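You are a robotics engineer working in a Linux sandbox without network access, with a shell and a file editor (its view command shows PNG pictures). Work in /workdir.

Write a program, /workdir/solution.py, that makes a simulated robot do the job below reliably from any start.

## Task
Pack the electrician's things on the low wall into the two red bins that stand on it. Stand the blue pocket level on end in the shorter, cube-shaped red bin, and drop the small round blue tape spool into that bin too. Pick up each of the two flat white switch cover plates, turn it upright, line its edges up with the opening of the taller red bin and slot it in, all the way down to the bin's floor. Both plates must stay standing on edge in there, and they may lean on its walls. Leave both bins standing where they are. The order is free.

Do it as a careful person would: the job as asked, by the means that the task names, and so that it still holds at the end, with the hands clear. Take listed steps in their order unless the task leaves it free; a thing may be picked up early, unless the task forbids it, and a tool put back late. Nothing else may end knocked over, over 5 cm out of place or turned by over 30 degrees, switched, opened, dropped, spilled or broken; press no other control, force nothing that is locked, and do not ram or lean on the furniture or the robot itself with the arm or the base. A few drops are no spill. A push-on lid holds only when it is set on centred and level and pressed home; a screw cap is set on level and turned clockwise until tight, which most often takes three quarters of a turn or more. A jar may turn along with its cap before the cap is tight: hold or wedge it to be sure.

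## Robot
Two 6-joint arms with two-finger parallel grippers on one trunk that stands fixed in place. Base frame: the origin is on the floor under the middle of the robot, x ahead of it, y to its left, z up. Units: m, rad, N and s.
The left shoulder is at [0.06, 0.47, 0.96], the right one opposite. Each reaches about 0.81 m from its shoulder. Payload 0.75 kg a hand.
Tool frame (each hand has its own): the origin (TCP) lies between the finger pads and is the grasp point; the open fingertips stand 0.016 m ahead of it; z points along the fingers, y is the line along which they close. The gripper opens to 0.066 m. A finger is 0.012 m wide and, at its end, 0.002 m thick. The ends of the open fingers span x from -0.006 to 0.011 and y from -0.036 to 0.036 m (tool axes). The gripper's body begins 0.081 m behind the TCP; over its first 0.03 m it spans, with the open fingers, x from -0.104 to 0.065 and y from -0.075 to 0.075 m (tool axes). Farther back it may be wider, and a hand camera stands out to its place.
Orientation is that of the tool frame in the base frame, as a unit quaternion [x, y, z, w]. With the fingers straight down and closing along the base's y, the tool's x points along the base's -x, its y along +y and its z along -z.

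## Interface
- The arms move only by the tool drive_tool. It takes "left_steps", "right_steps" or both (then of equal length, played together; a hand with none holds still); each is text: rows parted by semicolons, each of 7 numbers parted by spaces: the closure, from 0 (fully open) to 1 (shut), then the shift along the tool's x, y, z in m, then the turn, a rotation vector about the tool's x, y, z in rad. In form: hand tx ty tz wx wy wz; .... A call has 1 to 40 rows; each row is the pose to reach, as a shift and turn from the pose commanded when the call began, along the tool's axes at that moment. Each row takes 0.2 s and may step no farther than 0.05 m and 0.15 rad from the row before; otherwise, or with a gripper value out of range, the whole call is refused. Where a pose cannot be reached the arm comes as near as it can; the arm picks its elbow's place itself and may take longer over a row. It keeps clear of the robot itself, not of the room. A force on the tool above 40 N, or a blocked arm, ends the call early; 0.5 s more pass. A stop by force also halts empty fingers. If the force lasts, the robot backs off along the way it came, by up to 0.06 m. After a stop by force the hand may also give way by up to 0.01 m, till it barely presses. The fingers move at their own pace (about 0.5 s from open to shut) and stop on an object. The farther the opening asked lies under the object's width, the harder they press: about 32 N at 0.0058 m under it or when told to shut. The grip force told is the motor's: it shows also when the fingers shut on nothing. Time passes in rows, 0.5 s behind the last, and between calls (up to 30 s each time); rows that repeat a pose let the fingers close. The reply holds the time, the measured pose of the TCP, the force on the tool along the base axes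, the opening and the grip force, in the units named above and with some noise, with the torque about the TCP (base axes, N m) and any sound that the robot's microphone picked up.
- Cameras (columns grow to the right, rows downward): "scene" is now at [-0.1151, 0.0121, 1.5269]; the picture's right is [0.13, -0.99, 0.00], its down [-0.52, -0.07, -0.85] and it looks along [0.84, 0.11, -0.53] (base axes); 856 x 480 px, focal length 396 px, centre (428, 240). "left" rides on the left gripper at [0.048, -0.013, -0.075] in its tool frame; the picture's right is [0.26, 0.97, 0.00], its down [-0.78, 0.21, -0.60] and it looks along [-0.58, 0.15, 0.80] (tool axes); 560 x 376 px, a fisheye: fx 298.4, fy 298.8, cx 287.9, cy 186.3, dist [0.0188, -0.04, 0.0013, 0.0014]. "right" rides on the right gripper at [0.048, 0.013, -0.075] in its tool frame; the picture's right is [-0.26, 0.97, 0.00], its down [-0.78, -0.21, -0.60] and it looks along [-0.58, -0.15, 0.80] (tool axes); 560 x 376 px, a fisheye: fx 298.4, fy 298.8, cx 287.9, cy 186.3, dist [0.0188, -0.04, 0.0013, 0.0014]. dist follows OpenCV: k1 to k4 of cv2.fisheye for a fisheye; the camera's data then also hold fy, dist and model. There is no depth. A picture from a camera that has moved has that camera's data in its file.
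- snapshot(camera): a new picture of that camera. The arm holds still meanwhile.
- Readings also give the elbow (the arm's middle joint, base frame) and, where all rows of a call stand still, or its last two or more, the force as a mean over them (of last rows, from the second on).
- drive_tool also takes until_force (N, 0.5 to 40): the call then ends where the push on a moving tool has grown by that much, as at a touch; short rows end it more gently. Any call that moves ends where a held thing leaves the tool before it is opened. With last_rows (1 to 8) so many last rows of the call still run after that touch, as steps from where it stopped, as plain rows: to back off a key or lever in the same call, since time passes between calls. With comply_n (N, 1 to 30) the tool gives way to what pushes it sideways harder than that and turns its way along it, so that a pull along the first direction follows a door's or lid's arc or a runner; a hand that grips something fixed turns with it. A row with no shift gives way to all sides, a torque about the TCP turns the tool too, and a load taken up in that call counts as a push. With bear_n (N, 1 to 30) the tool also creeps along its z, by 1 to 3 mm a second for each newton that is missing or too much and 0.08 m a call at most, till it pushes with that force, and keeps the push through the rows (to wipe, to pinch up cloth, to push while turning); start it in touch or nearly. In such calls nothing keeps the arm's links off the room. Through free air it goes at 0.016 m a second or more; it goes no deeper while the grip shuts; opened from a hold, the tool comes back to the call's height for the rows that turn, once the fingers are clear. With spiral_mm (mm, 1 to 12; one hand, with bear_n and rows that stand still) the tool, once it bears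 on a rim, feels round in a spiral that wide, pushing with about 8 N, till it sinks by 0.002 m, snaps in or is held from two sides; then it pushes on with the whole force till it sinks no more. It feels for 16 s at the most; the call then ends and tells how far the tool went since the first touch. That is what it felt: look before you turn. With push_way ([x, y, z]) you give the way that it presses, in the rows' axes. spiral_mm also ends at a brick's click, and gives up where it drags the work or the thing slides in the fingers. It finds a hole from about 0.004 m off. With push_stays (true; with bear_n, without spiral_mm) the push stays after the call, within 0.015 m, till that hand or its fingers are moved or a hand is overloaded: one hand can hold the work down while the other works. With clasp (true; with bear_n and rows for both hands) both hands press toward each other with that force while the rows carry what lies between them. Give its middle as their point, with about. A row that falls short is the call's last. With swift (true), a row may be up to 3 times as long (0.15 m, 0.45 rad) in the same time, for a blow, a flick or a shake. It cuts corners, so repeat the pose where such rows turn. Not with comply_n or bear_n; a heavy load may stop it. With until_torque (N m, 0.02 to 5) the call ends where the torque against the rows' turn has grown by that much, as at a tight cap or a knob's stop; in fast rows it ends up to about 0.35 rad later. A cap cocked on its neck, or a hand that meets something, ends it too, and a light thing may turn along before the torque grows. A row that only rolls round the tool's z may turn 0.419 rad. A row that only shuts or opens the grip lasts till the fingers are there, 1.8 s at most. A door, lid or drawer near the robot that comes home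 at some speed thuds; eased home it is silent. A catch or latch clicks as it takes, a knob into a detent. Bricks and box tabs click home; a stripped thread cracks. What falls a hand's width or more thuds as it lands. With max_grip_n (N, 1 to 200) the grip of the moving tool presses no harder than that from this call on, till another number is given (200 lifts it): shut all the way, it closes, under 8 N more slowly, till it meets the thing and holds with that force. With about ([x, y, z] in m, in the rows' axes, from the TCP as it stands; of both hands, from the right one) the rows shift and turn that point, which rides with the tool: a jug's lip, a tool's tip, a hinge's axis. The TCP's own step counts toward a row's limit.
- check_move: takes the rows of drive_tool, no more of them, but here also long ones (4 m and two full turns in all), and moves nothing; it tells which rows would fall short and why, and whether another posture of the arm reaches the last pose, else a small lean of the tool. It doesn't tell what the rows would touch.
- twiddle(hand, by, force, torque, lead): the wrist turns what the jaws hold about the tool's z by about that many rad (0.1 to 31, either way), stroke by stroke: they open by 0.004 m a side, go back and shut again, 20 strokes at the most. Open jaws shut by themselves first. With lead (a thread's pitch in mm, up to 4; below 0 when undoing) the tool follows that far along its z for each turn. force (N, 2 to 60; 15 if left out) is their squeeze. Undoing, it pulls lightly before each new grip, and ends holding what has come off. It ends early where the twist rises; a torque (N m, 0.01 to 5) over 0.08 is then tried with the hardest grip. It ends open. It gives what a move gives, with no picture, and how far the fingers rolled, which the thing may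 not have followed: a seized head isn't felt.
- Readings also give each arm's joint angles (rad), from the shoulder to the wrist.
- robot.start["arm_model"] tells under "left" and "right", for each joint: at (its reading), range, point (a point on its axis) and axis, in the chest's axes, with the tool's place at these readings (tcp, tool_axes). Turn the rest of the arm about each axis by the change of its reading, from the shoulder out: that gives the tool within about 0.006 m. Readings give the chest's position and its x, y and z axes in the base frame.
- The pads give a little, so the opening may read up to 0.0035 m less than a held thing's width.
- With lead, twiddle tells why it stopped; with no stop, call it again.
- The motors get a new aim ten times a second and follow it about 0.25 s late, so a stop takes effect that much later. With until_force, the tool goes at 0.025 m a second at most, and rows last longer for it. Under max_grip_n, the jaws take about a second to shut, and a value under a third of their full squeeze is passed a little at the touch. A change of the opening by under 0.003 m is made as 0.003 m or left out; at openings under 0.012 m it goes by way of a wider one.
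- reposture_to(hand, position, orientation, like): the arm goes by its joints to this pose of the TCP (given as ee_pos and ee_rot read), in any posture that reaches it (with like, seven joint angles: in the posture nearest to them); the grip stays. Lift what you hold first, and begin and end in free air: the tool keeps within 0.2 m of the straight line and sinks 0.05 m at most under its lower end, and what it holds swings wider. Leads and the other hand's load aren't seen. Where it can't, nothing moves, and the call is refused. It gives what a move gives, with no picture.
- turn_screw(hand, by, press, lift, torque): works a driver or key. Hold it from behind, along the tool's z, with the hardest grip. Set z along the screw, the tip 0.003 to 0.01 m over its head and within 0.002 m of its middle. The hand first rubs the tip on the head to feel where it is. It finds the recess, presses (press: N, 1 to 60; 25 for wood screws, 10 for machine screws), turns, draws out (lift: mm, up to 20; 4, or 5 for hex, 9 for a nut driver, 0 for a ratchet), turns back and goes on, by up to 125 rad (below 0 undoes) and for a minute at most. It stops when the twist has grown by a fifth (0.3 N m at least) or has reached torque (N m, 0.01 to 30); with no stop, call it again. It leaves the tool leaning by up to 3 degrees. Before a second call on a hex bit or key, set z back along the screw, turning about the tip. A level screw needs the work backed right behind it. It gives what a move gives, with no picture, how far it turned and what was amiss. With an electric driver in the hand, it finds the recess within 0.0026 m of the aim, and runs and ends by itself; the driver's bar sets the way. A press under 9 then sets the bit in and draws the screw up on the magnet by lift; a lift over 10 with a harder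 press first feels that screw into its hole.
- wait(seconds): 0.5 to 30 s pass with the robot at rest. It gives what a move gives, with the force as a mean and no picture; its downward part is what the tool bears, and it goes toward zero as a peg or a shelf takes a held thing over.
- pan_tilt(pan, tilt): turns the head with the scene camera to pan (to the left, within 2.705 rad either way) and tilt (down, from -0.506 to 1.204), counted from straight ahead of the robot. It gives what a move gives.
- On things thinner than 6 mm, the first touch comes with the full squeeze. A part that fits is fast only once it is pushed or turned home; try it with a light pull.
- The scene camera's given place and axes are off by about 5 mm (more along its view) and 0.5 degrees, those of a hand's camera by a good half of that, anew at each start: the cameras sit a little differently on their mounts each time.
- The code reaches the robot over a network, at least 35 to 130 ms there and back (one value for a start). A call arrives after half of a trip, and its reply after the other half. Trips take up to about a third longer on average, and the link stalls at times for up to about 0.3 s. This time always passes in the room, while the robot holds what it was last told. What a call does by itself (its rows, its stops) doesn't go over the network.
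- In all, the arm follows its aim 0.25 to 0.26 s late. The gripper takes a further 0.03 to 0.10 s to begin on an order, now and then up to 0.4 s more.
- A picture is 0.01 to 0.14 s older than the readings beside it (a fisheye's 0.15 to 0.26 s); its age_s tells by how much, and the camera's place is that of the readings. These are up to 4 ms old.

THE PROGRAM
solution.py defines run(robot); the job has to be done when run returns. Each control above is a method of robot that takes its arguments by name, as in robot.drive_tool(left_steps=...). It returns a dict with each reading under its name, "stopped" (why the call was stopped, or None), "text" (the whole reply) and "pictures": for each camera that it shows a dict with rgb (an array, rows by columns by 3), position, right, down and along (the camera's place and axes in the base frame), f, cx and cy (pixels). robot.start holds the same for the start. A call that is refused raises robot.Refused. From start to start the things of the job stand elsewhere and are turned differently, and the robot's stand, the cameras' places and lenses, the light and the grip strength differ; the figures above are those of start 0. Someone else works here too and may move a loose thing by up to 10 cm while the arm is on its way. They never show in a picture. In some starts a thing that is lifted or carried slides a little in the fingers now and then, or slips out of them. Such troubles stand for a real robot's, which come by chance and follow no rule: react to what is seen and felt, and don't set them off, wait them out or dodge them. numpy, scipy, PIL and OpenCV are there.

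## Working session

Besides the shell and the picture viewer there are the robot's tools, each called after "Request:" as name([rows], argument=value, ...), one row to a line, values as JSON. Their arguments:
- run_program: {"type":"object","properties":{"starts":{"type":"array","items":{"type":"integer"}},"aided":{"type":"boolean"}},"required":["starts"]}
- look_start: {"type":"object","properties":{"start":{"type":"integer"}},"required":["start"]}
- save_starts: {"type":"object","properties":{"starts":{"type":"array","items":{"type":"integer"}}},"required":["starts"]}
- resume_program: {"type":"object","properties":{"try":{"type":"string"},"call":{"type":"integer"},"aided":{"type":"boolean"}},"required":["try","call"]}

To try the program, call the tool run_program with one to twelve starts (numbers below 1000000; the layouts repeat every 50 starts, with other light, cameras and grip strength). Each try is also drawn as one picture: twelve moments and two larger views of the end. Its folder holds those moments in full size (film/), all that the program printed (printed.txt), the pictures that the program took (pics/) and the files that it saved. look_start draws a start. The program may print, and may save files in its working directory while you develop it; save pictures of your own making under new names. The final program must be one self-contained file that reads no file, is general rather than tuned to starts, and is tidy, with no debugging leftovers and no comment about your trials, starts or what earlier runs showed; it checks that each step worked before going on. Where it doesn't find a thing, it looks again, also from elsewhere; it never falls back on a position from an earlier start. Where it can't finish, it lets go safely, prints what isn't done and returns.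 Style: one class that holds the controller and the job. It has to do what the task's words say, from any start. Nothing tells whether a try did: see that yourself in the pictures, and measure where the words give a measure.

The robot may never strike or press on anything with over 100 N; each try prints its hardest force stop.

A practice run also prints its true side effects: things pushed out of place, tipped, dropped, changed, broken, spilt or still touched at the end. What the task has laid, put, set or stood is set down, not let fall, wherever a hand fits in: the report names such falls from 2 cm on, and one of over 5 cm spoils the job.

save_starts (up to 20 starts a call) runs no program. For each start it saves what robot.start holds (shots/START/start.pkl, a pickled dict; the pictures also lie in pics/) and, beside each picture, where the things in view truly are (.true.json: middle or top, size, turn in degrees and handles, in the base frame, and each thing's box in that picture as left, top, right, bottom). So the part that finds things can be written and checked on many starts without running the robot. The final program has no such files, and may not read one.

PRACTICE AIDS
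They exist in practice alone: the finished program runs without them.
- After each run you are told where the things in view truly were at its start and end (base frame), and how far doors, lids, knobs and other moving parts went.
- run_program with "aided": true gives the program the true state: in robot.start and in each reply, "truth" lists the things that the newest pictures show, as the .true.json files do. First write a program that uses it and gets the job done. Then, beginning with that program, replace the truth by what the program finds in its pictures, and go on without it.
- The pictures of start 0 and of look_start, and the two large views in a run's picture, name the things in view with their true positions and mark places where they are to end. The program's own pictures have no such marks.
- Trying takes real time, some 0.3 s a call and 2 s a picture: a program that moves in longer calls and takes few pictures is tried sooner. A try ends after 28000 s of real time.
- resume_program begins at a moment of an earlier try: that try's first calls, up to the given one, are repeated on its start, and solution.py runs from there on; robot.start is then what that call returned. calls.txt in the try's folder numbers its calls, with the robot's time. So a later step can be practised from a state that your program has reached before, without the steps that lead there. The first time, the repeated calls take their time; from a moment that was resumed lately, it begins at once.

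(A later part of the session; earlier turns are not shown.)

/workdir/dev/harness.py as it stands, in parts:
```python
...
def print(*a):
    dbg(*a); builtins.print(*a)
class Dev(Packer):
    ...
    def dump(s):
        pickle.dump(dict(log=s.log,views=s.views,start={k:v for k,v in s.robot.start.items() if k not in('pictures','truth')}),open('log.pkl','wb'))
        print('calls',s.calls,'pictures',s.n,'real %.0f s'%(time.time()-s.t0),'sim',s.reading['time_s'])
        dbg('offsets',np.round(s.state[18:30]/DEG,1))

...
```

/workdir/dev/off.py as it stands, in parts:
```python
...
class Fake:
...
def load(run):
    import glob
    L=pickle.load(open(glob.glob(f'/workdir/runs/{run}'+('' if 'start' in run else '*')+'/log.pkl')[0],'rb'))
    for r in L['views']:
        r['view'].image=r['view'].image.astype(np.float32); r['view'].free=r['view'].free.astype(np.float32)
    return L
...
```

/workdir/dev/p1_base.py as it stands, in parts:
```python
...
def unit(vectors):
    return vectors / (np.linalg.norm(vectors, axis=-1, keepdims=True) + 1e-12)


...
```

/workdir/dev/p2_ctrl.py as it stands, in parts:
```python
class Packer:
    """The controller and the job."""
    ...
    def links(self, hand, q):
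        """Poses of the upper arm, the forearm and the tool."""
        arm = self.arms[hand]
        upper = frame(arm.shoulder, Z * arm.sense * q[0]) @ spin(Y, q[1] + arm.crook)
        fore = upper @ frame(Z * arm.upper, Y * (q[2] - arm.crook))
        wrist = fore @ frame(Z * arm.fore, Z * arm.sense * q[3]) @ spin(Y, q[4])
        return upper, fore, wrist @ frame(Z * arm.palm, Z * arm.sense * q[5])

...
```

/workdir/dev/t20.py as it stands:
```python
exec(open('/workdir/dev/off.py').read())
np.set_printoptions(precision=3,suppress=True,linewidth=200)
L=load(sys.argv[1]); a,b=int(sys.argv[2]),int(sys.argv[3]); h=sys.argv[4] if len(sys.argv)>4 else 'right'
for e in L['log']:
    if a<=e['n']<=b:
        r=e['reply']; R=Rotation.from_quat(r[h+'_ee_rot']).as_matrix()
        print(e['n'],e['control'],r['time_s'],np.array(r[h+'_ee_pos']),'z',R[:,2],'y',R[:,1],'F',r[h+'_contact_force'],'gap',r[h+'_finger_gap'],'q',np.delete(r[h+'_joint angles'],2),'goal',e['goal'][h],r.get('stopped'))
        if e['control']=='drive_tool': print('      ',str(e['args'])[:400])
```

```bash
cd /workdir/dev; sed -n 176,204p ../runs/036_start172/debug.txt | cut -c1-200;  python3 t20.py 036_start172 514 524 right | grep -v "^      " | cut -c1-250; python3 t20.py 036_start172 562 584 right | grep -v "^      " | cut -c1-250
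```

```text
  PLAN tall bin 1.2s ('cl 0.0027', array([ 0.6 ,  0.58,  0.58, -0.14,  1.38, -2.85]), array([266.,  -3.]), 'drop 1', 'hold 31')
   ROUTE [(575, -342, 972), (575, -321, 1024), (575, -301, 1044), (574, -280, 1059), (574, -260, 1071), (574, -240, 1080), (574, -219, 1086), (574, -199, 1091), (574, -178, 1093), (574, -158, 1093), (
 v94 c518 right sur 5 tall 0.98/25 (9,6,0,0°); cube 0.92/59 (9,13,0,-1°); leve 0.84/15 (9,11,-1,-42°); firs 0.99/26 (9,5,-3,2°);
 v95 c520 scene sur 2 wall 0.99/35; tall 0.93/54 (9,6,0,0°); cube 0.81/44 (9,13,0,-1°); leve 0.81/28 (9,11,-1,-43°); firs 0.72/24 (8,5,-2,0°); seco 0.81/36 (10,6,-0,1°);
   STOP 521 stopped in row 3 (right hand): the force on the tool passed its limit at 40 N (the readings are from after the stop); the commanded pose is now the measured one
Setback: the right arm was stopped: stopped in row 3 (right hand): the force on the tool passed its limit at 40 N (the readings are from after the stop); the commanded pose is now the measured one
 v96 c526 scene sur 1 wall 0.99/35; tall 0.93/54 (9,6,0,0°); cube 0.84/44 (9,13,0,-1°); leve 0.83/27 (9,11,-1,-43°); firs 0.73/23 (8,4,1,3°); seco 0.80/36 (10,6,-0,1°);
   ROUTE [(576, -139, 1081), (576, -189, 1113), (577, -240, 1107), (577, -290, 1075), (577, -340, 977)]
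   ROUTE [(577, -340, 977), (577, -340, 977), (577, -340, 977), (577, -340, 977), (577, -340, 977), (577, -340, 977), (577, -340, 977), (577, -340, 977), (577, -340, 977), (577, -340, 976)]
   SHOWN v98 0.96/0.95/27
 v98 c544 scene sur 0 wall 0.99/41; tall 0.92/59 (9,6,0,0°); cube 0.84/44 (9,13,0,-1°); leve 0.75/28 (9,12,-1,-42°); firs 0.95/27 (12,3,-3,-0°); seco 0.80/36 (10,6,-0,1°);
  PLAN tall bin 1.0s ('cl 0.0016', array([ 0.61,  0.38,  0.93, -0.15,  1.14, -2.77]), array([266.,  -3.]), 'drop 1', 'hold 28')
   ROUTE [(577, -338, 971), (576, -316, 1027), (575, -294, 1049), (574, -272, 1065), (573, -251, 1077), (572, -229, 1086), (570, -207, 1092), (569, -185, 1096), (568, -163, 1096), (567, -142, 1085)]
 v99 c556 right sur 4 tall 0.97/27 (9,6,0,0°); cube 0.90/62 (9,13,0,-1°); leve 0.77/26 (9,12,-1,-42°); firs 0.79/23 (7,4,-1,1°);
 v100 c558 scene sur 2 wall 0.99/38; tall 0.93/55 (9,6,0,0°); cube 0.83/44 (9,13,0,-1°); leve 0.78/28 (9,11,-1,-43°); firs 0.78/27 (8,5,-1,1°); seco 0.81/36 (10,6,-0,1°);
 v101 c563 right sur 4 tall 0.93/54 (9,6,0,0°); cube 0.94/61 (9,13,0,-1°); leve 0.92/13 (9,11,-1,-43°); firs 0.99/24 (8,5,-1,-0°); seco 0.99/17 (10,6,-0,1°);
   RECONSIDER v102 tall bin 0.23/0.02/72 True moved 3 mm 0°
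 v102 c568 right sur 10 tall 0.95/70 (7,5,0,0°); cube 0.83/24 (9,13,0,-1°); firs 0.77/21 (8,4,-2,-5°); seco 0.95/32 (9,6,-0,1°);
   STOP 570 stopped in row 6 (right hand): the force on the tool passed its limit at 40 N (the readings are from after the stop); the commanded pose is now the measured one
Setback: the right arm was stopped: stopped in row 6 (right hand): the force on the tool passed its limit at 40 N (the readings are from after the stop); the commanded pose is now the measured one
   STOP 574 stopped in row 3 (right hand): the force on the tool passed its limit at 40 N (the readings are from after the stop); the commanded pose is now the measured one
Setback: the right arm was stopped: stopped in row 3 (right hand): the force on the tool passed its limit at 40 N (the readings are from after the stop); the commanded pose is now the measured one
   STOP 576 stopped in row 4 (right hand): the force on the tool passed its limit at 40 N (the readings are from after the stop); the commanded pose is now the measured one
Setback: the right arm was stopped: stopped in row 4 (right hand): the force on the tool passed its limit at 40 N (the readings are from after the stop); the commanded pose is now the measured one
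   STOP 578 stopped in row 5 (right hand): the force on the tool passed its limit at 40 N (the readings are from after the stop); the commanded pose is now the measured one
Setback: the right arm was stopped: stopped in row 5 (right hand): the force on the tool passed its limit at 40 N (the readings are from after the stop); the commanded pose is now the measured one
   STOP 580 stopped in row 4 (right hand): the force on the tool passed its limit at 40 N (the readings are from after the stop); the commanded pose is now the measured one
Setback: the right arm was stopped: stopped in row 4 (right hand): the force on the tool passed its limit at 40 N (the readings are from after the stop); the commanded pose is now the measured one
 v103 c588 scene sur 4 wall 0.99/38; tall 0.78/54 (7,6,0,0°); cube 0.82/44 (9,13,0,-1°); leve 0.80/28 (9,11,-1,-43°); firs 0.74/25 (9,5,-0,0°); seco 0.80/36 (10,6,-0,1°);
514 reposture_to 628.1 [ 0.564 -0.226  1.137] z [ 0.46   0.248 -0.853] y [-0.609 -0.611 -0.506] F [-21.9, -12.3, -16.3] gap 0.0044 q [ 0.442  0.391  0.869  0.026  1.333 -1.876] goal [ 0.444  0.394  0.866  0.024  1.33  -1.878] None
515 reposture_to 629.2 [ 0.57  -0.192  1.145] z [ 0.511  0.232 -0.828] y [-0.16  -0.921 -0.356] F [-25.2, -14.9, -17.3] gap 0.0044 q [ 0.518  0.475  0.719 -0.054  1.354 -2.367] goal [ 0.52   0.481  0.71  -0.057  1.354 -2.363] None
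516 reposture_to 630.4 [ 0.569 -0.151  1.138] z [ 0.537  0.212 -0.816] y [ 0.303 -0.952 -0.048] F [-25.3, -19.0, -18.4] gap 0.0044 q [ 0.604  0.572  0.581 -0.133  1.384 -2.848] goal [ 0.605  0.575  0.581 -0.137  1.379 -2.848] None
517 wait 631.5 [ 0.569 -0.151  1.139] z [ 0.539  0.213 -0.815] y [ 0.305 -0.951 -0.047] F [-24.6, -18.1, -17.5] gap 0.0044 q [ 0.604  0.576  0.574 -0.134  1.386 -2.848] goal [ 0.605  0.575  0.581 -0.137  1.379 -2.848] None
519 wait 632.8 [ 0.569 -0.151  1.139] z [ 0.539  0.213 -0.815] y [ 0.305 -0.951 -0.047] F [-21.3, -16.0, -14.6] gap 0.0044 q [ 0.604  0.576  0.572 -0.134  1.386 -2.848] goal [ 0.605  0.575  0.581 -0.137  1.379 -2.848] None
521 drive_tool 634.4 [ 0.568 -0.15   1.137] z [ 0.537  0.219 -0.815] y [ 0.293 -0.954 -0.064] F [10.6, 7.3, 10.3] gap 0.0044 q [ 0.604  0.564  0.606 -0.127  1.367 -2.829] goal [ 0.606  0.57   0.59  -0.132  1.376 -2.824] stopped in row 3 (right hand):
522 wait 636.0 [ 0.568 -0.15   1.136] z [ 0.537  0.219 -0.815] y [ 0.293 -0.954 -0.064] F [10.0, 6.1, 8.0] gap 0.0044 q [ 0.604  0.564  0.606 -0.127  1.365 -2.829] goal [ 0.604  0.564  0.605 -0.127  1.366 -2.829] None
523 drive_tool 637.1 [ 0.57  -0.151  1.131] z [ 0.535  0.203 -0.82 ] y [ 0.307 -0.951 -0.035] F [-24.9, -18.0, -18.0] gap 0.0044 q [ 0.604  0.576  0.597 -0.138  1.374 -2.855] goal [ 0.605  0.575  0.581 -0.137  1.379 -2.848] None
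524 pan_tilt 638.2 [ 0.57  -0.151  1.132] z [ 0.536  0.205 -0.819] y [ 0.307 -0.951 -0.037] F [-24.3, -17.0, -15.9] gap 0.0044 q [ 0.604  0.576  0.595 -0.138  1.374 -2.855] goal [ 0.605  0.575  0.581 -0.137  1.379 -2.848] None
562 wait 681.6 [ 0.561 -0.156  1.119] z [ 0.522  0.235 -0.82 ] y [ 0.283 -0.955 -0.094] F [-22.4, -14.7, -13.6] gap 0.0044 q [ 0.593  0.473  0.82  -0.101  1.248 -2.806] goal [ 0.594  0.469  0.821 -0.102  1.24  -2.809] None
564 drive_tool 683.7 [ 0.571 -0.148  1.087] z [ 0.45   0.197 -0.871] y [ 0.281 -0.957 -0.071] F [-27.6, -17.7, -15.6] gap 0.0044 q [ 0.592  0.611  0.66  -0.089  1.365 -2.824] goal [ 0.59   0.616  0.637 -0.086  1.377 -2.83 ] None
565 drive_tool 684.6 [ 0.571 -0.147  1.09 ] z [ 0.451  0.199 -0.87 ] y [ 0.289 -0.955 -0.069] F [-27.8, -18.7, -16.3] gap 0.0044 q [ 0.592  0.618  0.635 -0.087  1.379 -2.834] goal [ 0.59   0.616  0.637 -0.086  1.377 -2.83 ] None
566 drive_tool 686.4 [ 0.578 -0.143  1.059] z [ 0.39   0.166 -0.905] y [ 0.29  -0.956 -0.05 ] F [-28.7, -17.8, -14.5] gap 0.0044 q [ 0.59   0.737  0.503 -0.079  1.47  -2.847] goal [ 0.588  0.727  0.519 -0.08   1.454 -2.842] None
567 wait 687.5 [ 0.578 -0.143  1.059] z [ 0.392  0.166 -0.905] y [ 0.29  -0.956 -0.05 ] F [-26.6, -16.9, -12.7] gap 0.0044 q [ 0.59   0.737  0.501 -0.079  1.47  -2.847] goal [ 0.588  0.727  0.519 -0.08   1.454 -2.842] None
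569 drive_tool 689.8 [ 0.581 -0.141  1.029] z [ 0.355  0.152 -0.923] y [ 0.291 -0.956 -0.046] F [3.6, 2.3, 6.0] gap 0.0044 q [ 0.585  0.766  0.539 -0.068  1.445 -2.848] goal [ 0.586  0.768  0.541 -0.074  1.45  -2.842] None
570 drive_tool 692.0 [ 0.583 -0.141  0.995] z [ 0.332  0.138 -0.933] y [ 0.281 -0.959 -0.041] F [20.1, 13.0, 8.6] gap 0.0044 q [ 0.585  0.764  0.653 -0.07   1.363 -2.833] goal [ 0.586  0.761  0.651 -0.075  1.369 -2.831] stopped in row 6 (right hand):
571 wait 693.6 [ 0.583 -0.141  0.995] z [ 0.332  0.138 -0.933] y [ 0.281 -0.959 -0.041] F [7.8, 5.8, 3.7] gap 0.0044 q [ 0.585  0.764  0.654 -0.07   1.361 -2.833] goal [ 0.584  0.765  0.653 -0.07   1.362 -2.833] None
572 drive_tool 695.2 [ 0.581 -0.144  1.026] z [ 0.347  0.142 -0.927] y [ 0.284 -0.958 -0.041] F [-18.5, -12.4, -5.9] gap 0.0044 q [ 0.583  0.766  0.546 -0.075  1.45  -2.843] goal [ 0.586  0.768  0.541 -0.074  1.45  -2.842] None
573 drive_tool 696.8 [ 0.58  -0.145  1.058] z [ 0.394  0.166 -0.904] y [ 0.287 -0.957 -0.051] F [25.5, 16.2, 8.3] gap 0.0044 q [ 0.583  0.728  0.524 -0.079  1.454 -2.847] goal [ 0.588  0.727  0.519 -0.08   1.454 -2.842] None
574 drive_tool 697.9 [ 0.579 -0.146  1.061] z [ 0.4    0.169 -0.901] y [ 0.28  -0.958 -0.055] F [-21.7, -14.6, -13.4] gap 0.0044 q [ 0.585  0.712  0.543 -0.08   1.443 -2.838] goal [ 0.59   0.618  0.636 -0.084  1.382 -2.829] stopped in row 3 (right ha
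575 wait 699.5 [ 0.579 -0.146  1.062] z [ 0.4    0.169 -0.901] y [ 0.28  -0.958 -0.055] F [-20.3, -12.9, -11.9] gap 0.0044 q [ 0.585  0.712  0.541 -0.08   1.443 -2.838] goal [ 0.584  0.712  0.543 -0.08   1.444 -2.838] None
576 drive_tool 700.6 [ 0.578 -0.146  1.065] z [ 0.412  0.178 -0.894] y [ 0.282 -0.957 -0.061] F [-19.4, -12.5, -8.9] gap 0.0044 q [ 0.585  0.684  0.588 -0.08   1.41  -2.836] goal [ 0.59   0.618  0.636 -0.084  1.382 -2.829] stopped in row 4 (right han
577 wait 702.2 [ 0.578 -0.146  1.065] z [ 0.412  0.178 -0.894] y [ 0.282 -0.957 -0.061] F [-18.9, -10.6, -7.7] gap 0.0044 q [ 0.585  0.684  0.586 -0.08   1.412 -2.836] goal [ 0.585  0.683  0.588 -0.08   1.411 -2.836] None
578 drive_tool 703.8 [ 0.576 -0.146  1.076] z [ 0.428  0.192 -0.883] y [ 0.285 -0.956 -0.069] F [11.9, 8.9, 9.8] gap 0.0044 q [ 0.586  0.654  0.611 -0.08   1.393 -2.833] goal [ 0.59   0.618  0.636 -0.084  1.382 -2.829] stopped in row 5 (right hand): 
579 wait 705.4 [ 0.576 -0.146  1.075] z [ 0.428  0.192 -0.883] y [ 0.285 -0.956 -0.069] F [8.8, 5.9, 8.0] gap 0.0044 q [ 0.586  0.654  0.613 -0.08   1.393 -2.833] goal [ 0.586  0.654  0.611 -0.08   1.393 -2.833] None
580 drive_tool 706.8 [ 0.575 -0.145  1.075] z [ 0.432  0.194 -0.881] y [ 0.284 -0.956 -0.071] F [15.0, 10.9, 11.3] gap 0.0044 q [ 0.588  0.646  0.627 -0.08   1.381 -2.831] goal [ 0.59   0.618  0.636 -0.084  1.382 -2.829] stopped in row 4 (right hand)
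581 wait 708.4 [ 0.575 -0.145  1.075] z [ 0.43   0.194 -0.882] y [ 0.284 -0.956 -0.072] F [14.0, 10.4, 8.5] gap 0.0044 q [ 0.588  0.646  0.628 -0.08   1.381 -2.831] goal [ 0.589  0.647  0.627 -0.08   1.381 -2.831] None
582 drive_tool 709.8 [ 0.573 -0.149  1.082] z [ 0.44   0.191 -0.878] y [ 0.278 -0.958 -0.07 ] F [26.9, 19.6, 12.0] gap 0.0044 q [ 0.588  0.628  0.639 -0.087  1.382 -2.824] goal [ 0.59   0.618  0.636 -0.084  1.382 -2.829] None
583 drive_tool 711.4 [ 0.562 -0.154  1.113] z [ 0.513  0.233 -0.826] y [ 0.283 -0.955 -0.093] F [28.0, 18.8, 12.4] gap 0.0044 q [ 0.592  0.487  0.812 -0.098  1.251 -2.808] goal [ 0.594  0.471  0.82  -0.1    1.245 -2.808] None
584 drive_tool 713.0 [ 0.556 -0.159  1.141] z [ 0.544  0.25  -0.801] y [ 0.286 -0.953 -0.103] F [17.4, 10.7, 7.3] gap 0.0044 q [ 0.592  0.449  0.794 -0.101  1.264 -2.808] goal [ 0.595  0.437  0.805 -0.102  1.253 -2.809] None
```

```bash
cd /workdir/dev; cat devtools.py | head -80; ls ../runs | tail -100 | tr '\n' ' '; grep -c "STOP" ../runs/0[23]*/debug.txt | grep -v ":0"
```

```text
# ======== development harness ========
import pickle, time, traceback
_outline=Packer.outline; _PX={}
def _rec(s,view,camera,thing,pose,others):
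    r=_outline(s,view,camera,thing,pose,others); _PX[thing.name]=r[1]; return r
Packer.outline=_rec
def overlay(P,view,report,S=1.5):
    im=np.clip(view.image*(1.25 if view.camera=='scene' else 1),0,255).astype(np.uint8)
    im[view.free<.99]=im[view.free<.99]*np.array([.8,.8,.8])+np.array([0,0,40])
    if view.camera=='scene': S=S*1.5
    im=cv2.resize(im,None,fx=S,fy=S,interpolation=cv2.INTER_CUBIC)
    for n,r in report.items():
        for u in _PX.get(n,[]): cv2.circle(im,tuple(int(v) for v in np.round(((u+.5)*S-.5))),1,(0,255,0),-1)
    if view.camera=='scene': im=im[int(im.shape[0]*.15):int(im.shape[0]*.65),int(im.shape[1]*.15):int(im.shape[1]*.85)]
    return np.ascontiguousarray(im[...,::-1])
TRUE_NAME={'tall bin':'tall parts bin','cube bin':'parts bin','level':'pocket level','spool':'thread tape spool','first plate':'switch cover plate','second plate':'switch cover plate'}
def compare(P,truth):
    out=[]
    for n,t in P.things.items():
        if n=='wall' or t.pose is None: continue
        T=P.place(t); c=[k for k in truth if k['name']==TRUE_NAME[n] and 'centre' in k]
        if not c: continue
        k=min(c,key=lambda k:np.linalg.norm(k['centre']-T[:3,3])); d=(T[:3,3]-k['centre'])*1e3
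        if np.linalg.norm(d)>100 and 'plate' in n and len(c)<2: continue
        yaw=0 if n=='spool' else math.degrees(wrapped(heading_of(T[:3,0])-k['yaw']*DEG,math.pi/2 if n=='cube bin' else math.pi))
        out.append((n,d,yaw,k,t))
    return out
022_start11 022_start12 022_start14 022_start24 022_start26 022_start5 022_start6 023_start15 023_start16 023_start17 023_start18 023_start19 023_start20 023_start21 023_start22 023_start23 023_start25 023_start27 023_start28 024_start20 025_start17 025_start18 025_start20 025_start22 025_start25 025_start28 025_start29 025_start78 026_start29 026_start50 026_start53 026_start54 026_start68 026_start70 026_start77 026_start78 027_start101 027_start102 027_start105 027_start106 027_start107 027_start109 027_start110 027_start111 027_start112 027_start127 028_start109 028_start113 028_start114 028_start115 028_start116 028_start119 028_start121 028_start22 028_start23 028_start27 029_start115 030_start115 031_start115 032_start27 033_start109 033_start115 033_start116 033_start120 033_start123 033_start124 033_start125 033_start126 033_start128 033_start27 034_start123 034_start124 034_start129 034_start165 034_start27 034_start70 035_start150 035_start151 035_start152 035_start153 035_start154 035_start155 035_start156 035_start157 035_start158 035_start159 035_start160 035_start161 036_start151 036_start162 036_start163 036_start164 036_start166 036_start167 036_start168 036_start169 036_start170 036_start171 036_start172 036_start173 ../runs/021_start7/debug.txt:1
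../runs/023_start17/debug.txt:2
../runs/023_start22/debug.txt:3
../runs/023_start23/debug.txt:1
../runs/023_start27/debug.txt:1
../runs/025_start22/debug.txt:2
../runs/025_start29/debug.txt:1
../runs/026_start29/debug.txt:1
../runs/027_start109/debug.txt:1
../runs/027_start110/debug.txt:1
../runs/027_start111/debug.txt:1
../runs/028_start109/debug.txt:1
../runs/028_start116/debug.txt:1
../runs/033_start115/debug.txt:1
../runs/033_start27/debug.txt:1
../runs/035_start156/debug.txt:1
../runs/035_start160/debug.txt:1
../runs/036_start167/debug.txt:1
../runs/036_start170/debug.txt:1
../runs/036_start172/debug.txt:9
```

```bash
cd /workdir/dev; cat > t60.py <<'E'
import pickle,glob,sys,numpy as np,os
exec(open('off.py').read())
np.set_printoptions(precision=2,suppress=True,linewidth=200)
rows=[]
for d in sorted(glob.glob('../runs/02[1-9]*')+glob.glob('../runs/03*')):
    if not os.path.exists(d+'/log.pkl'): continue
    try: L=pickle.load(open(d+'/log.pkl','rb'))
    except Exception as e: print(d,'unreadable'); continue
    P=Packer(Fake(L['start'])); prev=L['start']
    for e in L['log']:
        r=e['reply']
        if not isinstance(r,dict) or 'left_ee_pos' not in r: continue
        if e['control'] in('drive_tool','reposture_to'):
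            h=e['args'].get('hand') or ('left' if 'left_steps' in e['args'] else 'right')
            q=np.delete(r[h+'_joint angles'],2); q0=np.delete(prev[h+'_joint angles'],2); c=P.arms[h].crook
            F=np.array(r[h+'_contact_force']); 
            rows.append((d[8:],e['n'],e['control'],h,q[2]-c,q0[2]-c,np.linalg.norm(F),bool(r.get('stopped')) and 'force' in r['stopped']))
            if r.get('stopped'):
                up,fo,tool=P.links(h,q); w=unit(tool[:3,3]-tool[:3,2]*P.arms[h].palm-P.arms[h].shoulder)
                print(d[8:],e['n'],e['control'][:5],h,'bend %.2f→%.2f'%(q0[2]-c,q[2]-c),'F',F,'radial %.2f'%(unit(F)@w),'q5 %.2f'%q[4],r['stopped'][:75])
        prev=r
pickle.dump(rows,open('/tmp/rows.pkl','wb'))
print('crook',c)
for ctl in('drive_tool','reposture_to'):
  for lo,hi in((0,.3),(.3,.4),(.4,.5),(.5,.6),(.6,.7),(.7,.9),(.9,1.2),(1.2,3)):
    s=[r for r in rows if r[2]==ctl and lo<=min(r[4],r[5])<hi]
    if s: print(ctl,lo,hi,len(s),'stops',sum(r[7] for r in s),'F p50/p95/max',np.percentile([r[6] for r in s],[50,95,100]))
E
python3 t60.py
```

```text
021_start7 28 drive left bend 0.32→0.59 F [ 5.  -5.3  1.5] radial 1.00 q5 1.36 stopped in row 5 (left hand): the held thing left the tool; the commanded p
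023_start17 58 drive left bend 0.49→0.49 F [ 5.7 -4.1  0.2] radial 0.98 q5 1.55 stopped in row 1 (left hand): the force on the tool passed its limit at 40 
023_start17 79 drive left bend 0.52→0.53 F [ 4.7 -3.2  1. ] radial 0.99 q5 1.52 stopped in row 1 (left hand): the force on the tool passed its limit at 63 
023_start22 31 repos left bend 0.64→0.74 F [-10.8   9.   -1.2] radial -0.96 q5 1.49 stopped (left hand): the held thing left the tool; the commanded pose is no
023_start22 123 drive left bend 0.59→0.58 F [ 2.7 -1.4 -0.5] radial 0.91 q5 0.77 stopped in row 3 (left hand): the held thing left the tool; the commanded p
023_start22 355 drive right bend 0.35→0.43 F [-22.7 -10.1  -6.1] radial -0.99 q5 1.53 stopped in row 3 (right hand): the force on the tool passed its limit at 40
023_start23 32 repos left bend 0.58→0.82 F [-17.3  12.8  -4.9] radial -0.99 q5 1.33 stopped (left hand): the held thing left the tool; the commanded pose is no
023_start27 31 repos left bend 0.58→0.62 F [-25.6  15.   -7. ] radial -0.99 q5 1.79 stopped (left hand): the held thing left the tool; the commanded pose is no
025_start22 29 drive left bend 0.59→0.64 F [ 11.5 -10.6   3.2] radial 1.00 q5 1.54 stopped in row 6 (left hand): the held thing left the tool; the commanded p
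025_start22 55 repos left bend 0.58→0.66 F [-22.2  19.6  -8. ] radial -1.00 q5 1.58 stopped (left hand): the held thing left the tool; the commanded pose is no
025_start29 83 repos left bend 0.93→0.93 F [-7.   2.2 -2. ] radial -0.99 q5 1.27 stopped (left hand): the held thing left the tool; the commanded pose is no
026_start29 30 drive left bend 1.12→1.06 F [ 2.4 -1.   0.3] radial 0.96 q5 1.22 stopped in row 6 (left hand): the held thing left the tool; the commanded p
027_start109 34 repos left bend 1.15→1.15 F [ 1.4  0.4 -0.1] radial 0.80 q5 1.13 stopped (left hand): the held thing left the tool; the commanded pose is no
027_start110 66 drive left bend 0.40→0.62 F [-0.3  0.6  0.3] radial -0.59 q5 1.61 stopped in row 6 (left hand): the held thing left the tool; the commanded p
027_start111 82 repos left bend 0.85→0.92 F [-15.7  12.8  -1.6] radial -0.98 q5 0.68 stopped (left hand): the held thing left the tool; the commanded pose is no
028_start109 73 drive left bend 0.60→0.59 F [ 12.1 -13.    2.8] radial 1.00 q5 0.77 stopped in row 3 (left hand): the held thing left the tool; the commanded p
028_start116 82 repos left bend 0.54→0.82 F [-17.    3.   -8.4] radial -0.98 q5 1.01 stopped (left hand): the held thing left the tool; the commanded pose is no
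033_start115 122 drive left bend 0.65→0.64 F [ 5.6 -3.5  0.9] radial 0.99 q5 0.70 stopped in row 3 (left hand): the held thing left the tool; the commanded p
033_start27 32 drive left bend 0.58→0.62 F [-4.4  2.2 -1.9] radial -1.00 q5 1.64 stopped in row 6 (left hand): the held thing left the tool; the commanded p
035_start156 28 drive left bend 0.48→0.53 F [-16.3  10.4  -5. ] radial -1.00 q5 1.54 stopped in row 6 (left hand): the held thing left the tool; the commanded p
035_start160 33 drive left bend 0.81→0.70 F [ 1.7 -0.3  1.6] radial 0.93 q5 1.56 stopped in row 5 (left hand): the held thing left the tool; the commanded p
036_start167 83 drive left bend 0.32→0.40 F [-22.   24.5  -0.8] radial -0.99 q5 0.72 stopped in row 4 (left hand): the force on the tool passed its limit at 40 
036_start170 28 drive left bend 0.53→0.57 F [-4.5  3.9 -0.5] radial -0.96 q5 1.65 stopped in row 6 (left hand): the held thing left the tool; the commanded p
036_start172 292 drive right bend 0.31→0.36 F [-21.3 -14.7 -11. ] radial -1.00 q5 1.46 stopped in row 4 (right hand): the force on the tool passed its limit at 40
036_start172 296 drive right bend 0.31→0.42 F [16.5 11.4 11.2] radial 1.00 q5 1.42 stopped in row 5 (right hand): the force on the tool passed its limit at 40
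036_start172 298 drive right bend 0.42→0.43 F [16.8 11.3 10.8] radial 1.00 q5 1.42 stopped in row 3 (right hand): the force on the tool passed its limit at 40
036_start172 521 drive right bend 0.38→0.41 F [10.6  7.3 10.3] radial 1.00 q5 1.37 stopped in row 3 (right hand): the force on the tool passed its limit at 40
036_start172 570 drive right bend 0.34→0.46 F [20.1 13.   8.6] radial 1.00 q5 1.36 stopped in row 6 (right hand): the force on the tool passed its limit at 40
036_start172 574 drive right bend 0.33→0.35 F [-21.7 -14.6 -13.4] radial -1.00 q5 1.44 stopped in row 3 (right hand): the force on the tool passed its limit at 40
036_start172 576 drive right bend 0.34→0.39 F [-19.4 -12.5  -8.9] radial -0.99 q5 1.41 stopped in row 4 (right hand): the force on the tool passed its limit at 40
036_start172 578 drive right bend 0.39→0.41 F [11.9  8.9  9.8] radial 1.00 q5 1.39 stopped in row 5 (right hand): the force on the tool passed its limit at 40
036_start172 580 drive right bend 0.42→0.43 F [15.  10.9 11.3] radial 1.00 q5 1.38 stopped in row 4 (right hand): the force on the tool passed its limit at 40
crook 0.19566058101631267
drive_tool 0 0.3 35 stops 0 F p50/p95/max [28.57 37.81 38.88]
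drive_tool 0.3 0.4 156 stops 9 F p50/p95/max [25.83 35.65 37.87]
drive_tool 0.4 0.5 400 stops 3 F p50/p95/max [28.61 35.55 38.55]
drive_tool 0.5 0.6 1065 stops 1 F p50/p95/max [23.49 34.37 37.72]
drive_tool 0.6 0.7 967 stops 0 F p50/p95/max [18.68 31.54 35.55]
drive_tool 0.7 0.9 1217 stops 0 F p50/p95/max [10.43 27.89 31.52]
drive_tool 0.9 1.2 2735 stops 0 F p50/p95/max [ 9.24 22.62 27.33]
drive_tool 1.2 3 2676 stops 0 F p50/p95/max [ 9.47 17.54 22.43]
reposture_to 0 0.3 132 stops 0 F p50/p95/max [25.72 35.27 39.51]
reposture_to 0.3 0.4 230 stops 0 F p50/p95/max [28.81 34.42 36.6 ]
reposture_to 0.4 0.5 268 stops 0 F p50/p95/max [27.77 33.97 36.97]
reposture_to 0.5 0.6 595 stops 0 F p50/p95/max [26.7  33.18 37.12]
reposture_to 0.6 0.7 900 stops 0 F p50/p95/max [25.1  30.61 34.21]
reposture_to 0.7 0.9 1686 stops 0 F p50/p95/max [22.09 27.81 31.23]
reposture_to 0.9 1.2 2350 stops 0 F p50/p95/max [18.67 23.64 26.95]
reposture_to 1.2 3 3710 stops 0 F p50/p95/max [14.05 18.77 22.5 ]
```

```bash
cd /workdir/dev; grep -h "^Setback" ../runs/03[3-6]*/debug.txt | sed 's/first\|second/X/; s/: stopped.*: the/: the/' | cut -c1-90 | sort | uniq -c | sort -rn; grep -c "can't be slotted\|no way to reach the tall" ../runs/03[3-6]*/debug.txt | grep -v ":0"; grep -h "PLAN tall" ../runs/03[3-6]*/debug.txt | sed 's/array([^)]*), //' | awk '{print $6,$7,$8,$9,$10,$11,$12,$13,$14,$15}' | sort | awk '{print $1}' | uniq -c | tr '\n' ' '; grep -nE "STROKE|Setback|PLAN (first|second)" ../runs/036_start163/debug.txt | cut -c1-200
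```

```text
     44 Setback: the X plate isn't where it was
     18 Setback: the right hand finds no way to reach the X plate
      9 Setback: the right arm was stopped: the force on the tool passed its limit at 40 N (the re
      4 Setback: the right hand finds no way to reach the tall bin
      4 Setback: the level isn't where it was
      4 Setback: the left arm was stopped: the held thing left the tool; the commanded pose is now
      4 Setback: the X plate can't be slotted in as it is held
      3 Setback: the spool isn't where it was
      2 Setback: the cube bin isn't where it was
      2 Setback: the X plate has turned in the fingers
      2 Setback: the X plate doesn't get to the wall's edge
      1 Setback: the spool has shifted
      1 Setback: the level has shifted
      1 Setback: the left arm was stopped: the force on the tool passed its limit at 40 N (the rea
      1 Setback: the fingers didn't close on the spool
      1 Setback: a path is out of the right arm's reach
../runs/035_start151/debug.txt:1
../runs/035_start160/debug.txt:2
../runs/036_start172/debug.txt:5
      4        1 0.0015',      10 0.0016',       1 0.0018',       1 0.0019',       1 0.0020',       1 0.0021',       1 0.0023',       1 0.0025',       5 0.0026',       5 0.0027',       1 0.0028',       2 0.0035',       3 0.0036',       1 0.0037',       1 0.0039',       1 0.0040',       2 0.0041',       2 0.0043',       1 0.0044',       2 0.0045',       1 0.0046',       4 0.0047',       1 0.0048',       3 0.0049',       4 0.0050',       2 0.0051',       3 0.0052',       5 0.0054',       4 0.0055',       2 0.0057',       1 0.0058',       3 0.0059',       3 0.0060',       1 0.0061',       3 0.0062',       1 0.0064',       1 0.0065',       2 0.0066',       1 0.0067',       1 0.0071',       2 0.0072',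       1 0.0073',       2 0.0074',       1 0.0078', 53:  PLAN second plate 2.1s ('cl 0.0099', array([0.26, 0.59, 1.12, 0.03, 1.44, 0.67]), '', '', '')
58:   STROKE press 6 turned 8 short 27
59:  PLAN second plate 0.6s ('cl 0.0098', array([0.27, 0.64, 1.04, 0.04, 1.47, 0.53]), '', '', '')
64:   STROKE press 8 turned 4 short 27
65:  PLAN second plate 1.6s ('cl 0.0097', array([0.26, 0.66, 0.99, 0.04, 1.49, 0.45]), '', '', '')
70:   STROKE press 10 turned 3 short 26
71:  PLAN second plate 1.3s ('cl 0.0100', array([0.26, 0.68, 0.97, 0.04, 1.51, 0.4 ]), '', '', '')
76:   STROKE press 10 turned 4 short 24
77:  PLAN second plate 0.7s ('cl 0.0105', array([0.27, 0.68, 0.96, 0.04, 1.51, 0.7 ]), '', '', '')
82:   STROKE press 10 turned 3 short 28
83:  PLAN second plate 0.3s ('cl 0.0101', array([0.26, 0.69, 0.94, 0.04, 1.52, 0.3 ]), '', '', '')
88:   STROKE press 10 turned 2 short 23
89:  PLAN second plate 0.7s ('cl 0.0099', array([0.26, 0.69, 0.95, 0.04, 1.51, 0.26]), '', '', '')
94:   STROKE press 10 turned 10 short 14
95:  PLAN second plate 0.4s ('cl 0.0105', array([0.27, 0.64, 1.03, 0.04, 1.48, 2.54]), '', '', '')
100:   STROKE press 10 turned 13 short 11
101:  PLAN second plate 0.1s ('cl 0.0101', array([0.27, 0.59, 1.13, 0.04, 1.44, 2.67]), '', '', '')
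106:   STROKE press 10 turned 19 short 5
107:  PLAN second plate 1.0s ('cl 0.0101', array([0.26, 0.54, 1.21, 0.04, 1.4 , 2.34]), '', '', '')
112:   STROKE press 10 turned 5 short 0
113:Setback: the second plate doesn't get to the wall's edge
115:  PLAN second plate 0.0s ('cl 0.0077', array([ 0.87,  0.71,  1.75, -1.39,  1.69,  0.94]), '', '', '')
139:  PLAN first plate 1.8s ('cl 0.0106', array([0.05, 0.56, 1.17, 0.03, 1.42, 0.11]), '', '', '')
144:   STROKE press 6 turned 11 short 29
145:  PLAN first plate 0.6s ('cl 0.0116', array([0.05, 0.5 , 1.28, 0.04, 1.38, 0.3 ]), '', '', '')
150:   STROKE press 8 turned 11 short 23
151:  PLAN first plate 0.4s ('cl 0.0125', array([0.07, 0.46, 1.34, 0.04, 1.35, 0.51]), '', '', '')
156:   STROKE press 10 turned 11 short 18
157:  PLAN first plate 0.4s ('cl 0.0105', array([0.08, 0.46, 1.34, 0.04, 1.35, 0.7 ]), '', '', '')
162:   STROKE press 10 turned 25 short 1
163:  PLAN first plate 0.3s ('cl 0.0105', array([0.08, 0.47, 1.32, 0.03, 1.36, 1.13]), '', '', '')
169:   STROKE press 10 turned 23 short 0
170:  PLAN first plate 0.0s ('cl 0.0109', array([ 0.5 ,  0.41,  2.56,  0.89, -1.44, -1.66]), '', '', '')
```

```bash
cd /workdir/dev; cat harness.py x4.py
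```

```text
VERBOSE=False
import builtins
_LOG=open('debug.txt','w')
def dbg(*a):
    builtins.print(*a,file=_LOG); _LOG.flush()
def print(*a):
    dbg(*a); builtins.print(*a)
class Dev(Packer):
    def __init__(s,robot):
        super().__init__(robot); s.log=[]; s.n=0; s.calls=0; s.truth=None; s.t0=time.time(); s.views=[]
    def order(s,control,**a):
        try: r=super().order(control,**a)
        except s.robot.Refused as e:
            s.calls+=1; dbg('   REFUSED',s.calls,control,str(e)[:200]); raise
        s.calls+=1
        if 'truth' in r and control=='snapshot': s.truth=r['truth']
        if control!='snapshot':
            s.log.append(dict(n=s.calls,control=control,args=a,reply={k:v for k,v in r.items() if k not in('pictures','truth')},
              goal={h:s.arms[h].goal.copy() for h in HANDS},ways={h:s.arms[h].ways.copy() for h in HANDS},trim={h:s.arms[h].trim.copy() for h in HANDS},held={h:bool(s.held(h)) for h in HANDS}))
            if r.get('stopped'): dbg('   STOP',s.calls,r['stopped'])
            if 'sound' in r.get('text','').lower() or 'thud' in r.get('text',''): dbg('   SOUND',s.calls,[l for l in r['text'].split('\n') if 'sound' in l.lower() or 'thud' in l])
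        return r
    def take(s,camera):
        v=super().take(camera); s.n+=1; v.n=s.n; v.truth=s.truth
        s.views.append(dict(n=s.n,view=Record(**{**v.__dict__,'image':v.image.astype(np.float16),'free':v.free.astype(np.float16)}),state=s.state.copy(),cov=s.covariance.copy(),things={k:(None if t.pose is None else t.pose.copy(),t.holder) for k,t in s.things.items()},
            extra={k:dict(packed=t.packed,inside=t.inside,stand=t.stand) for k,t in s.things.items()},reading={k:v for k,v in s.reading.items() if k not in('pictures','truth')}))
        return v
    def fit(s,view,only=None):
        r=super().fit(view,only); s.last=r; return r
    def absorb(s,view):
        super().absorb(view); r=s.last
        cv2.imwrite('v%02d_%s.jpg'%(view.n,view.camera),overlay(s,view,r.report,1.3),[1,88])
        cmp={n:(d,y) for n,d,y,k,t in compare(s,s.true(view))}
        dbg(' v%02d c%d %s sur %.0f'%(view.n,s.calls,view.camera,r.surprise),' '.join('%s %.2f/%d%s;'%(n[:4],q.worst,q.shown,' (%.0f,%.0f,%.0f,%.0f°)'%(*cmp[n][0],cmp[n][1]) if n in cmp else '') for n,q in r.report.items() if q.shown>3))
        return view
    def true(s,view):
        return view.truth if isinstance(view.truth,list) else (view.truth or {}).get('things',[]) if view.truth else []
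    def peer(s,h,vessel):
        r=super().peer(h,vessel)
        tr=[k for k in s.true(r.view) if 'centre' in k and k['name'] in TRUE_NAME.values() and np.linalg.norm(k['centre'][:2]-vessel.pose[:2,3])<.06]
        dbg('   TRUTH v%d'%r.view.n,[(k['name'][:8],tuple(float(x) for x in np.round(k['centre'],3)),k.get('yaw')) for k in tr])
        s.inside=r
        return r
    def find_slotted(s,inside,plate):
        super().find_slotted(inside,plate); T=plate.inside
        tr=[carried(inverse(s.tall.pose),np.array(k['centre'])-np.array(b['centre'])+s.tall.pose[:3,3]) for k in s.true(inside.view) if 'plate' in k['name'] and k['centre'][2]>.9 for b in s.true(inside.view) if b['name']=='tall parts bin' and 'centre' in b]
        dbg('   SLOTTED',plate.name,'planned',np.round(np.array(plate.stand)*[1/DEG,1e3]),'est',np.round(T[:3,3]*1e3),'lean %.0f'%(slant_of(T)/DEG),'true',*[np.round(t*1e3) for t in tr])
    def choose(s,v,t,poses,spread):
        r=super().choose(v,t,poses,spread)
        if t.holder and len(poses)>20: dbg('   SHOWN v%d %.2f/%.2f/%d'%(v.n,r.match,r.worst,r.shown))
        if t.packed: dbg('   LEVEL of %d match %.2f worst %.2f shown %d lean %.0f'%(len(poses),r.match,r.worst,r.shown,math.acos(min(1,abs(r.pose[2,0])))/DEG))
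        return r
    def pack_spool(s):
        s.inside=None
        try: super().pack_spool()
        finally:
            if s.inside: dbg('   SPOOL blue %.3f'%np.mean(s.inside.free&(tinge("blue",cv2.blur(s.inside.rgb,(3,3)))>0)))
    def follow(s,h,poses,speed=.08):
        super().follow(h,poses,speed)
        if VERBOSE: s.err(h,'c%d'%s.calls)
    def reconsider(s,v,t,m):
        p=t.pose; r=super().reconsider(v,t,m)
        dbg('   RECONSIDER v%d'%v.n,t.name,'%.2f/%.2f/%d'%(m.match,m.worst,m.shown),r,'moved %.0f mm %.0f°'%(apart(p,t.pose)[0]*1e3,apart(p,t.pose)[1]/DEG))
        return r
    def route(s,h,a,b):
        r=super().route(h,a,b)
        if s.held(h): dbg('   ROUTE',[tuple(int(x) for x in carried(s.tool_at(h,q),s.held(h).pose[:3,3])*1e3) for q in [a]+r])
        return r
    def stroke(s,h,p,hold,press):
        a=p.pose; r=super().stroke(h,p,hold,press); dbg('   STROKE press %.0f turned %.0f short %.0f'%(press*1e3,apart(a,p.pose)[1]/DEG,r/DEG)); return r
    def distrust(s,h):
        dbg('   DISTRUST',h); super().distrust(h)
    def release(s,h,g):
        s.err(h,'release'); return super().release(h,g)
    def set_gap(s,h,g,**o):
        super().set_gap(h,g,**o); dbg('   c%d gap %.3f -> %.4f'%(s.calls,g,s.reading[h+'_finger_gap']))
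    def arrive(s,h,mk,*th,**o):
        def m():
            t=time.time(); p=mk(); dbg('  PLAN',th[0].name,'%.1fs'%(time.time()-t),p and ('cl %.4f'%p.clearance,np.round(p.q,2),np.round(np.array(p.stand)*[1/DEG,1e3]) if hasattr(p,'stand') else '','drop %.0f'%((p.path[-1][2,3]+.0065)*1e3) if hasattr(p,'stand') else '','hold %.0f'%(heading_of(p.hold[:3,2])/DEG) if hasattr(p,'stand') else '')); return p
        return super().arrive(h,m,*th,**o)
    def err(s,h,tag=''):
        a=s.tool(h); b=s.tool_at(h,s.arms[h].goal)
        dbg('   %s %s at %s err %s %.1f° F %s gap %.4f'%(tag,h,np.round(a[:3,3],4),np.round((a-b)[:3,3]*1e3,1),apart(a,b)[1]/DEG,s.reading[h+'_contact_force'],s.reading[h+'_finger_gap']))
    def dump(s):
        pickle.dump(dict(log=s.log,views=s.views,start={k:v for k,v in s.robot.start.items() if k not in('pictures','truth')}),open('log.pkl','wb'))
        print('calls',s.calls,'pictures',s.n,'real %.0f s'%(time.time()-s.t0),'sim',s.reading['time_s'])
        dbg('offsets',np.round(s.state[18:30]/DEG,1))

def run(robot):
    P=Dev(robot)
    try: experiment(P)
    except Exception: print(traceback.format_exc())
    P.dump()
def experiment(P): P.work()
```

```bash
cd /workdir/dev; sed -n 45,114p ../runs/036_start163/debug.txt | cut -c1-190
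```

```text
   c110 gap 0.066 -> 0.0655
 v23 c114 left sur 1 cube 0.89/112 (5,1,1,0°); leve 0.81/78 (6,0,0,27°);
   TRUTH v23 [('pocket l', (0.597, 0.398, 0.961), 140.0), ('thread t', (0.559, 0.431, 0.882), -29.0), ('parts bi', (0.571, 0.42, 0.919), -90.0)]
   LEVEL of 1 match 0.65 worst 0.63 shown 81 lean 4
   SPOOL blue 0.131
   c118 gap 0.066 -> 0.0660
 v24 c121 right sur 10 wall 0.99/59; tall 0.96/93 (5,-1,1,1°); firs 0.88/93 (5,-5,-0,0°); seco 0.95/114 (5,-2,-0,0°);
 v25 c124 right sur 1 tall 0.86/100 (5,-2,1,0°); firs 0.93/60 (5,-5,-0,-0°); seco 0.98/113 (5,-2,-0,0°);
  PLAN second plate 2.1s ('cl 0.0099', array([0.26, 0.59, 1.12, 0.03, 1.44, 0.67]), '', '', '')
 v26 c128 right sur 6 tall 0.95/25 (5,-2,1,0°); firs 0.93/50 (5,-5,-0,-0°); seco 0.97/107 (5,-2,-0,0°);
 v27 c131 right sur 3 tall 0.98/7 (5,-2,1,0°); firs 0.86/26 (5,-6,-0,-0°); seco 0.96/98 (6,-2,-0,0°);
 v28 c134 right sur 2 tall 0.99/4 (5,-1,1,0°); firs 0.83/21 (5,-6,-0,-0°); seco 0.94/96 (6,-2,-0,0°);
 v29 c138 right sur 4 wall 1.00/58; tall 0.96/15 (5,-2,1,1°); firs 0.91/105 (5,-6,-0,0°); seco 0.98/118 (5,-2,-0,0°);
   STROKE press 6 turned 8 short 27
  PLAN second plate 0.6s ('cl 0.0098', array([0.27, 0.64, 1.04, 0.04, 1.47, 0.53]), '', '', '')
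 v30 c143 right sur 2 tall 0.98/17 (5,-2,1,0°); firs 0.86/62 (5,-6,-0,0°); seco 0.99/108 (5,-1,-0,0°);
 v31 c146 right sur 2 tall 0.99/10 (5,-2,1,0°); firs 0.82/52 (5,-6,-0,0°); seco 0.99/100 (5,-1,-0,0°);
 v32 c149 right sur 7 tall 0.99/8 (5,-2,1,0°); firs 0.86/50 (5,-7,-0,0°); seco 0.95/96 (5,-2,-0,0°);
 v33 c153 right sur 4 tall 0.95/9 (5,-2,1,1°); firs 0.93/111 (5,-6,-0,0°); seco 0.99/117 (5,-2,-0,-0°);
   STROKE press 8 turned 4 short 27
  PLAN second plate 1.6s ('cl 0.0097', array([0.26, 0.66, 0.99, 0.04, 1.49, 0.45]), '', '', '')
 v34 c157 right sur 2 tall 0.99/17 (5,-2,1,0°); firs 0.92/81 (5,-6,-0,0°); seco 0.99/110 (5,-2,-0,-0°);
 v35 c160 right sur 3 tall 0.99/10 (5,-3,1,0°); firs 0.88/71 (5,-6,-0,0°); seco 0.97/99 (5,-2,-0,-0°);
 v36 c163 right sur 16 tall 0.97/7 (5,-3,1,0°); firs 0.93/56 (5,-7,-0,0°); seco 0.84/96 (5,-2,-0,-0°);
 v37 c167 right sur 4 tall 0.96/7 (5,-3,1,0°); firs 0.89/111 (5,-6,-0,0°); seco 0.99/118 (5,-2,-0,0°);
   STROKE press 10 turned 3 short 26
  PLAN second plate 1.3s ('cl 0.0100', array([0.26, 0.68, 0.97, 0.04, 1.51, 0.4 ]), '', '', '')
 v38 c171 right sur 2 tall 0.98/18 (4,-3,1,0°); firs 0.97/90 (5,-6,-0,0°); seco 0.99/109 (5,-2,-0,0°);
 v39 c174 right sur 3 tall 0.99/9 (4,-3,1,0°); firs 0.94/67 (5,-6,-0,0°); seco 0.97/99 (5,-2,-0,0°);
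 v40 c177 right sur 14 tall 0.96/7 (4,-3,1,0°); firs 0.96/54 (5,-7,-0,0°); seco 0.88/95 (4,-2,-0,0°);
 v41 c181 right sur 2 tall 0.99/6 (4,-3,1,0°); firs 0.90/113 (5,-6,-0,0°); seco 0.99/118 (4,-3,-0,-0°);
   STROKE press 10 turned 4 short 24
  PLAN second plate 0.7s ('cl 0.0105', array([0.27, 0.68, 0.96, 0.04, 1.51, 0.7 ]), '', '', '')
 v42 c185 right sur 7 tall 0.97/28 (4,-3,1,0°); firs 0.97/45 (4,-7,-0,0°); seco 0.97/109 (5,-3,-0,-0°);
 v43 c188 right sur 3 tall 0.97/19 (4,-3,1,0°); firs 0.79/26 (4,-7,-0,0°); seco 0.97/93 (5,-3,-0,-0°);
 v44 c191 right sur 10 tall 0.96/12 (4,-2,1,0°); firs 0.72/22 (5,-7,-0,0°); seco 0.88/86 (5,-2,-0,-0°);
 v45 c195 right sur 4 tall 0.80/16 (4,-3,1,0°); firs 0.90/105 (4,-7,-0,0°); seco 0.95/120 (4,-2,-0,0°);
   STROKE press 10 turned 3 short 28
  PLAN second plate 0.3s ('cl 0.0101', array([0.26, 0.69, 0.94, 0.04, 1.52, 0.3 ]), '', '', '')
 v46 c198 right sur 1 tall 0.99/17 (4,-3,1,0°); firs 0.99/103 (4,-7,-0,0°); seco 0.97/110 (4,-3,-0,0°);
 v47 c201 right sur 2 tall 0.97/8 (4,-3,1,0°); firs 0.98/70 (4,-7,-0,0°); seco 0.97/99 (4,-2,-0,0°);
 v48 c204 right sur 18 tall 0.95/6 (4,-3,1,0°); firs 0.97/58 (4,-7,-0,0°); seco 0.82/95 (3,-3,-0,1°);
 v49 c208 right sur 4 firs 0.90/112 (4,-7,-0,0°); seco 0.98/119 (4,-3,-0,-0°);
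   STROKE press 10 turned 2 short 23
  PLAN second plate 0.7s ('cl 0.0099', array([0.26, 0.69, 0.95, 0.04, 1.51, 0.26]), '', '', '')
 v50 c211 right sur 3 tall 0.99/18 (4,-4,1,0°); firs 0.94/115 (4,-6,-0,0°); seco 0.99/110 (4,-3,-0,-0°);
 v51 c214 right sur 2 tall 0.99/7 (4,-4,1,0°); firs 0.97/67 (4,-7,-0,0°); seco 0.97/99 (4,-2,-0,-0°);
 v52 c217 right sur 17 tall 0.95/5 (4,-4,1,0°); firs 0.97/54 (4,-7,-0,0°); seco 0.81/95 (3,-3,-0,-0°);
 v53 c221 right sur 2 firs 0.88/108 (4,-7,-0,0°); seco 0.96/121 (3,-3,-0,-0°);
   STROKE press 10 turned 10 short 14
  PLAN second plate 0.4s ('cl 0.0105', array([0.27, 0.64, 1.03, 0.04, 1.48, 2.54]), '', '', '')
 v54 c227 right sur 7 tall 0.97/11 (4,-3,1,0°); firs 0.93/47 (3,-7,-0,0°); seco 0.96/126 (3,-3,-0,0°);
 v55 c230 right sur 3 firs 0.90/51 (3,-7,-0,0°); seco 0.96/119 (3,-3,-0,0°);
 v56 c233 right sur 15 firs 0.87/51 (3,-8,-0,0°); seco 0.89/116 (3,-3,-0,0°);
 v57 c237 right sur 3 firs 0.85/86 (3,-8,-0,0°); seco 0.99/129 (4,-3,-0,1°);
   STROKE press 10 turned 13 short 11
  PLAN second plate 0.1s ('cl 0.0101', array([0.27, 0.59, 1.13, 0.04, 1.44, 2.67]), '', '', '')
 v58 c240 right sur 2 tall 0.98/11 (5,-4,1,0°); firs 0.88/22 (3,-8,-0,0°); seco 0.99/114 (4,-3,-0,1°);
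 v59 c243 right sur 1 firs 0.87/23 (3,-8,-0,0°); seco 0.94/109 (4,-3,-0,1°);
 v60 c246 right sur 22 firs 0.84/26 (3,-8,-0,0°); seco 0.77/111 (2,-2,-0,1°);
 v61 c250 right sur 1 firs 0.95/66 (3,-8,-0,0°); seco 0.99/122 (4,-4,-0,-0°);
   STROKE press 10 turned 19 short 5
  PLAN second plate 1.0s ('cl 0.0101', array([0.26, 0.54, 1.21, 0.04, 1.4 , 2.34]), '', '', '')
 v62 c253 right sur 1 firs 0.95/57 (3,-8,-0,0°); seco 0.99/111 (4,-4,-0,-0°);
 v63 c256 right sur 2 firs 0.92/60 (3,-8,-0,0°); seco 0.98/108 (4,-4,-0,-0°);
 v64 c259 right sur 18 firs 0.89/61 (3,-9,-0,0°); seco 0.59/110 (2,-3,-0,1°);
 v65 c263 right sur 3 firs 0.96/74 (3,-8,-0,0°); seco 0.99/111 (4,-4,-0,0°);
   STROKE press 10 turned 5 short 0
Setback: the second plate doesn't get to the wall's edge
 v66 c269 scene sur 8 wall 0.99/41; tall 0.86/67; cube 0.94/53 (5,2,1,-0°); leve 0.85/29 (7,2,-0,42°); firs 0.85/40 (4,-7,-0,0°); seco 0.51/39 (5,-3,-0,-0°);
```

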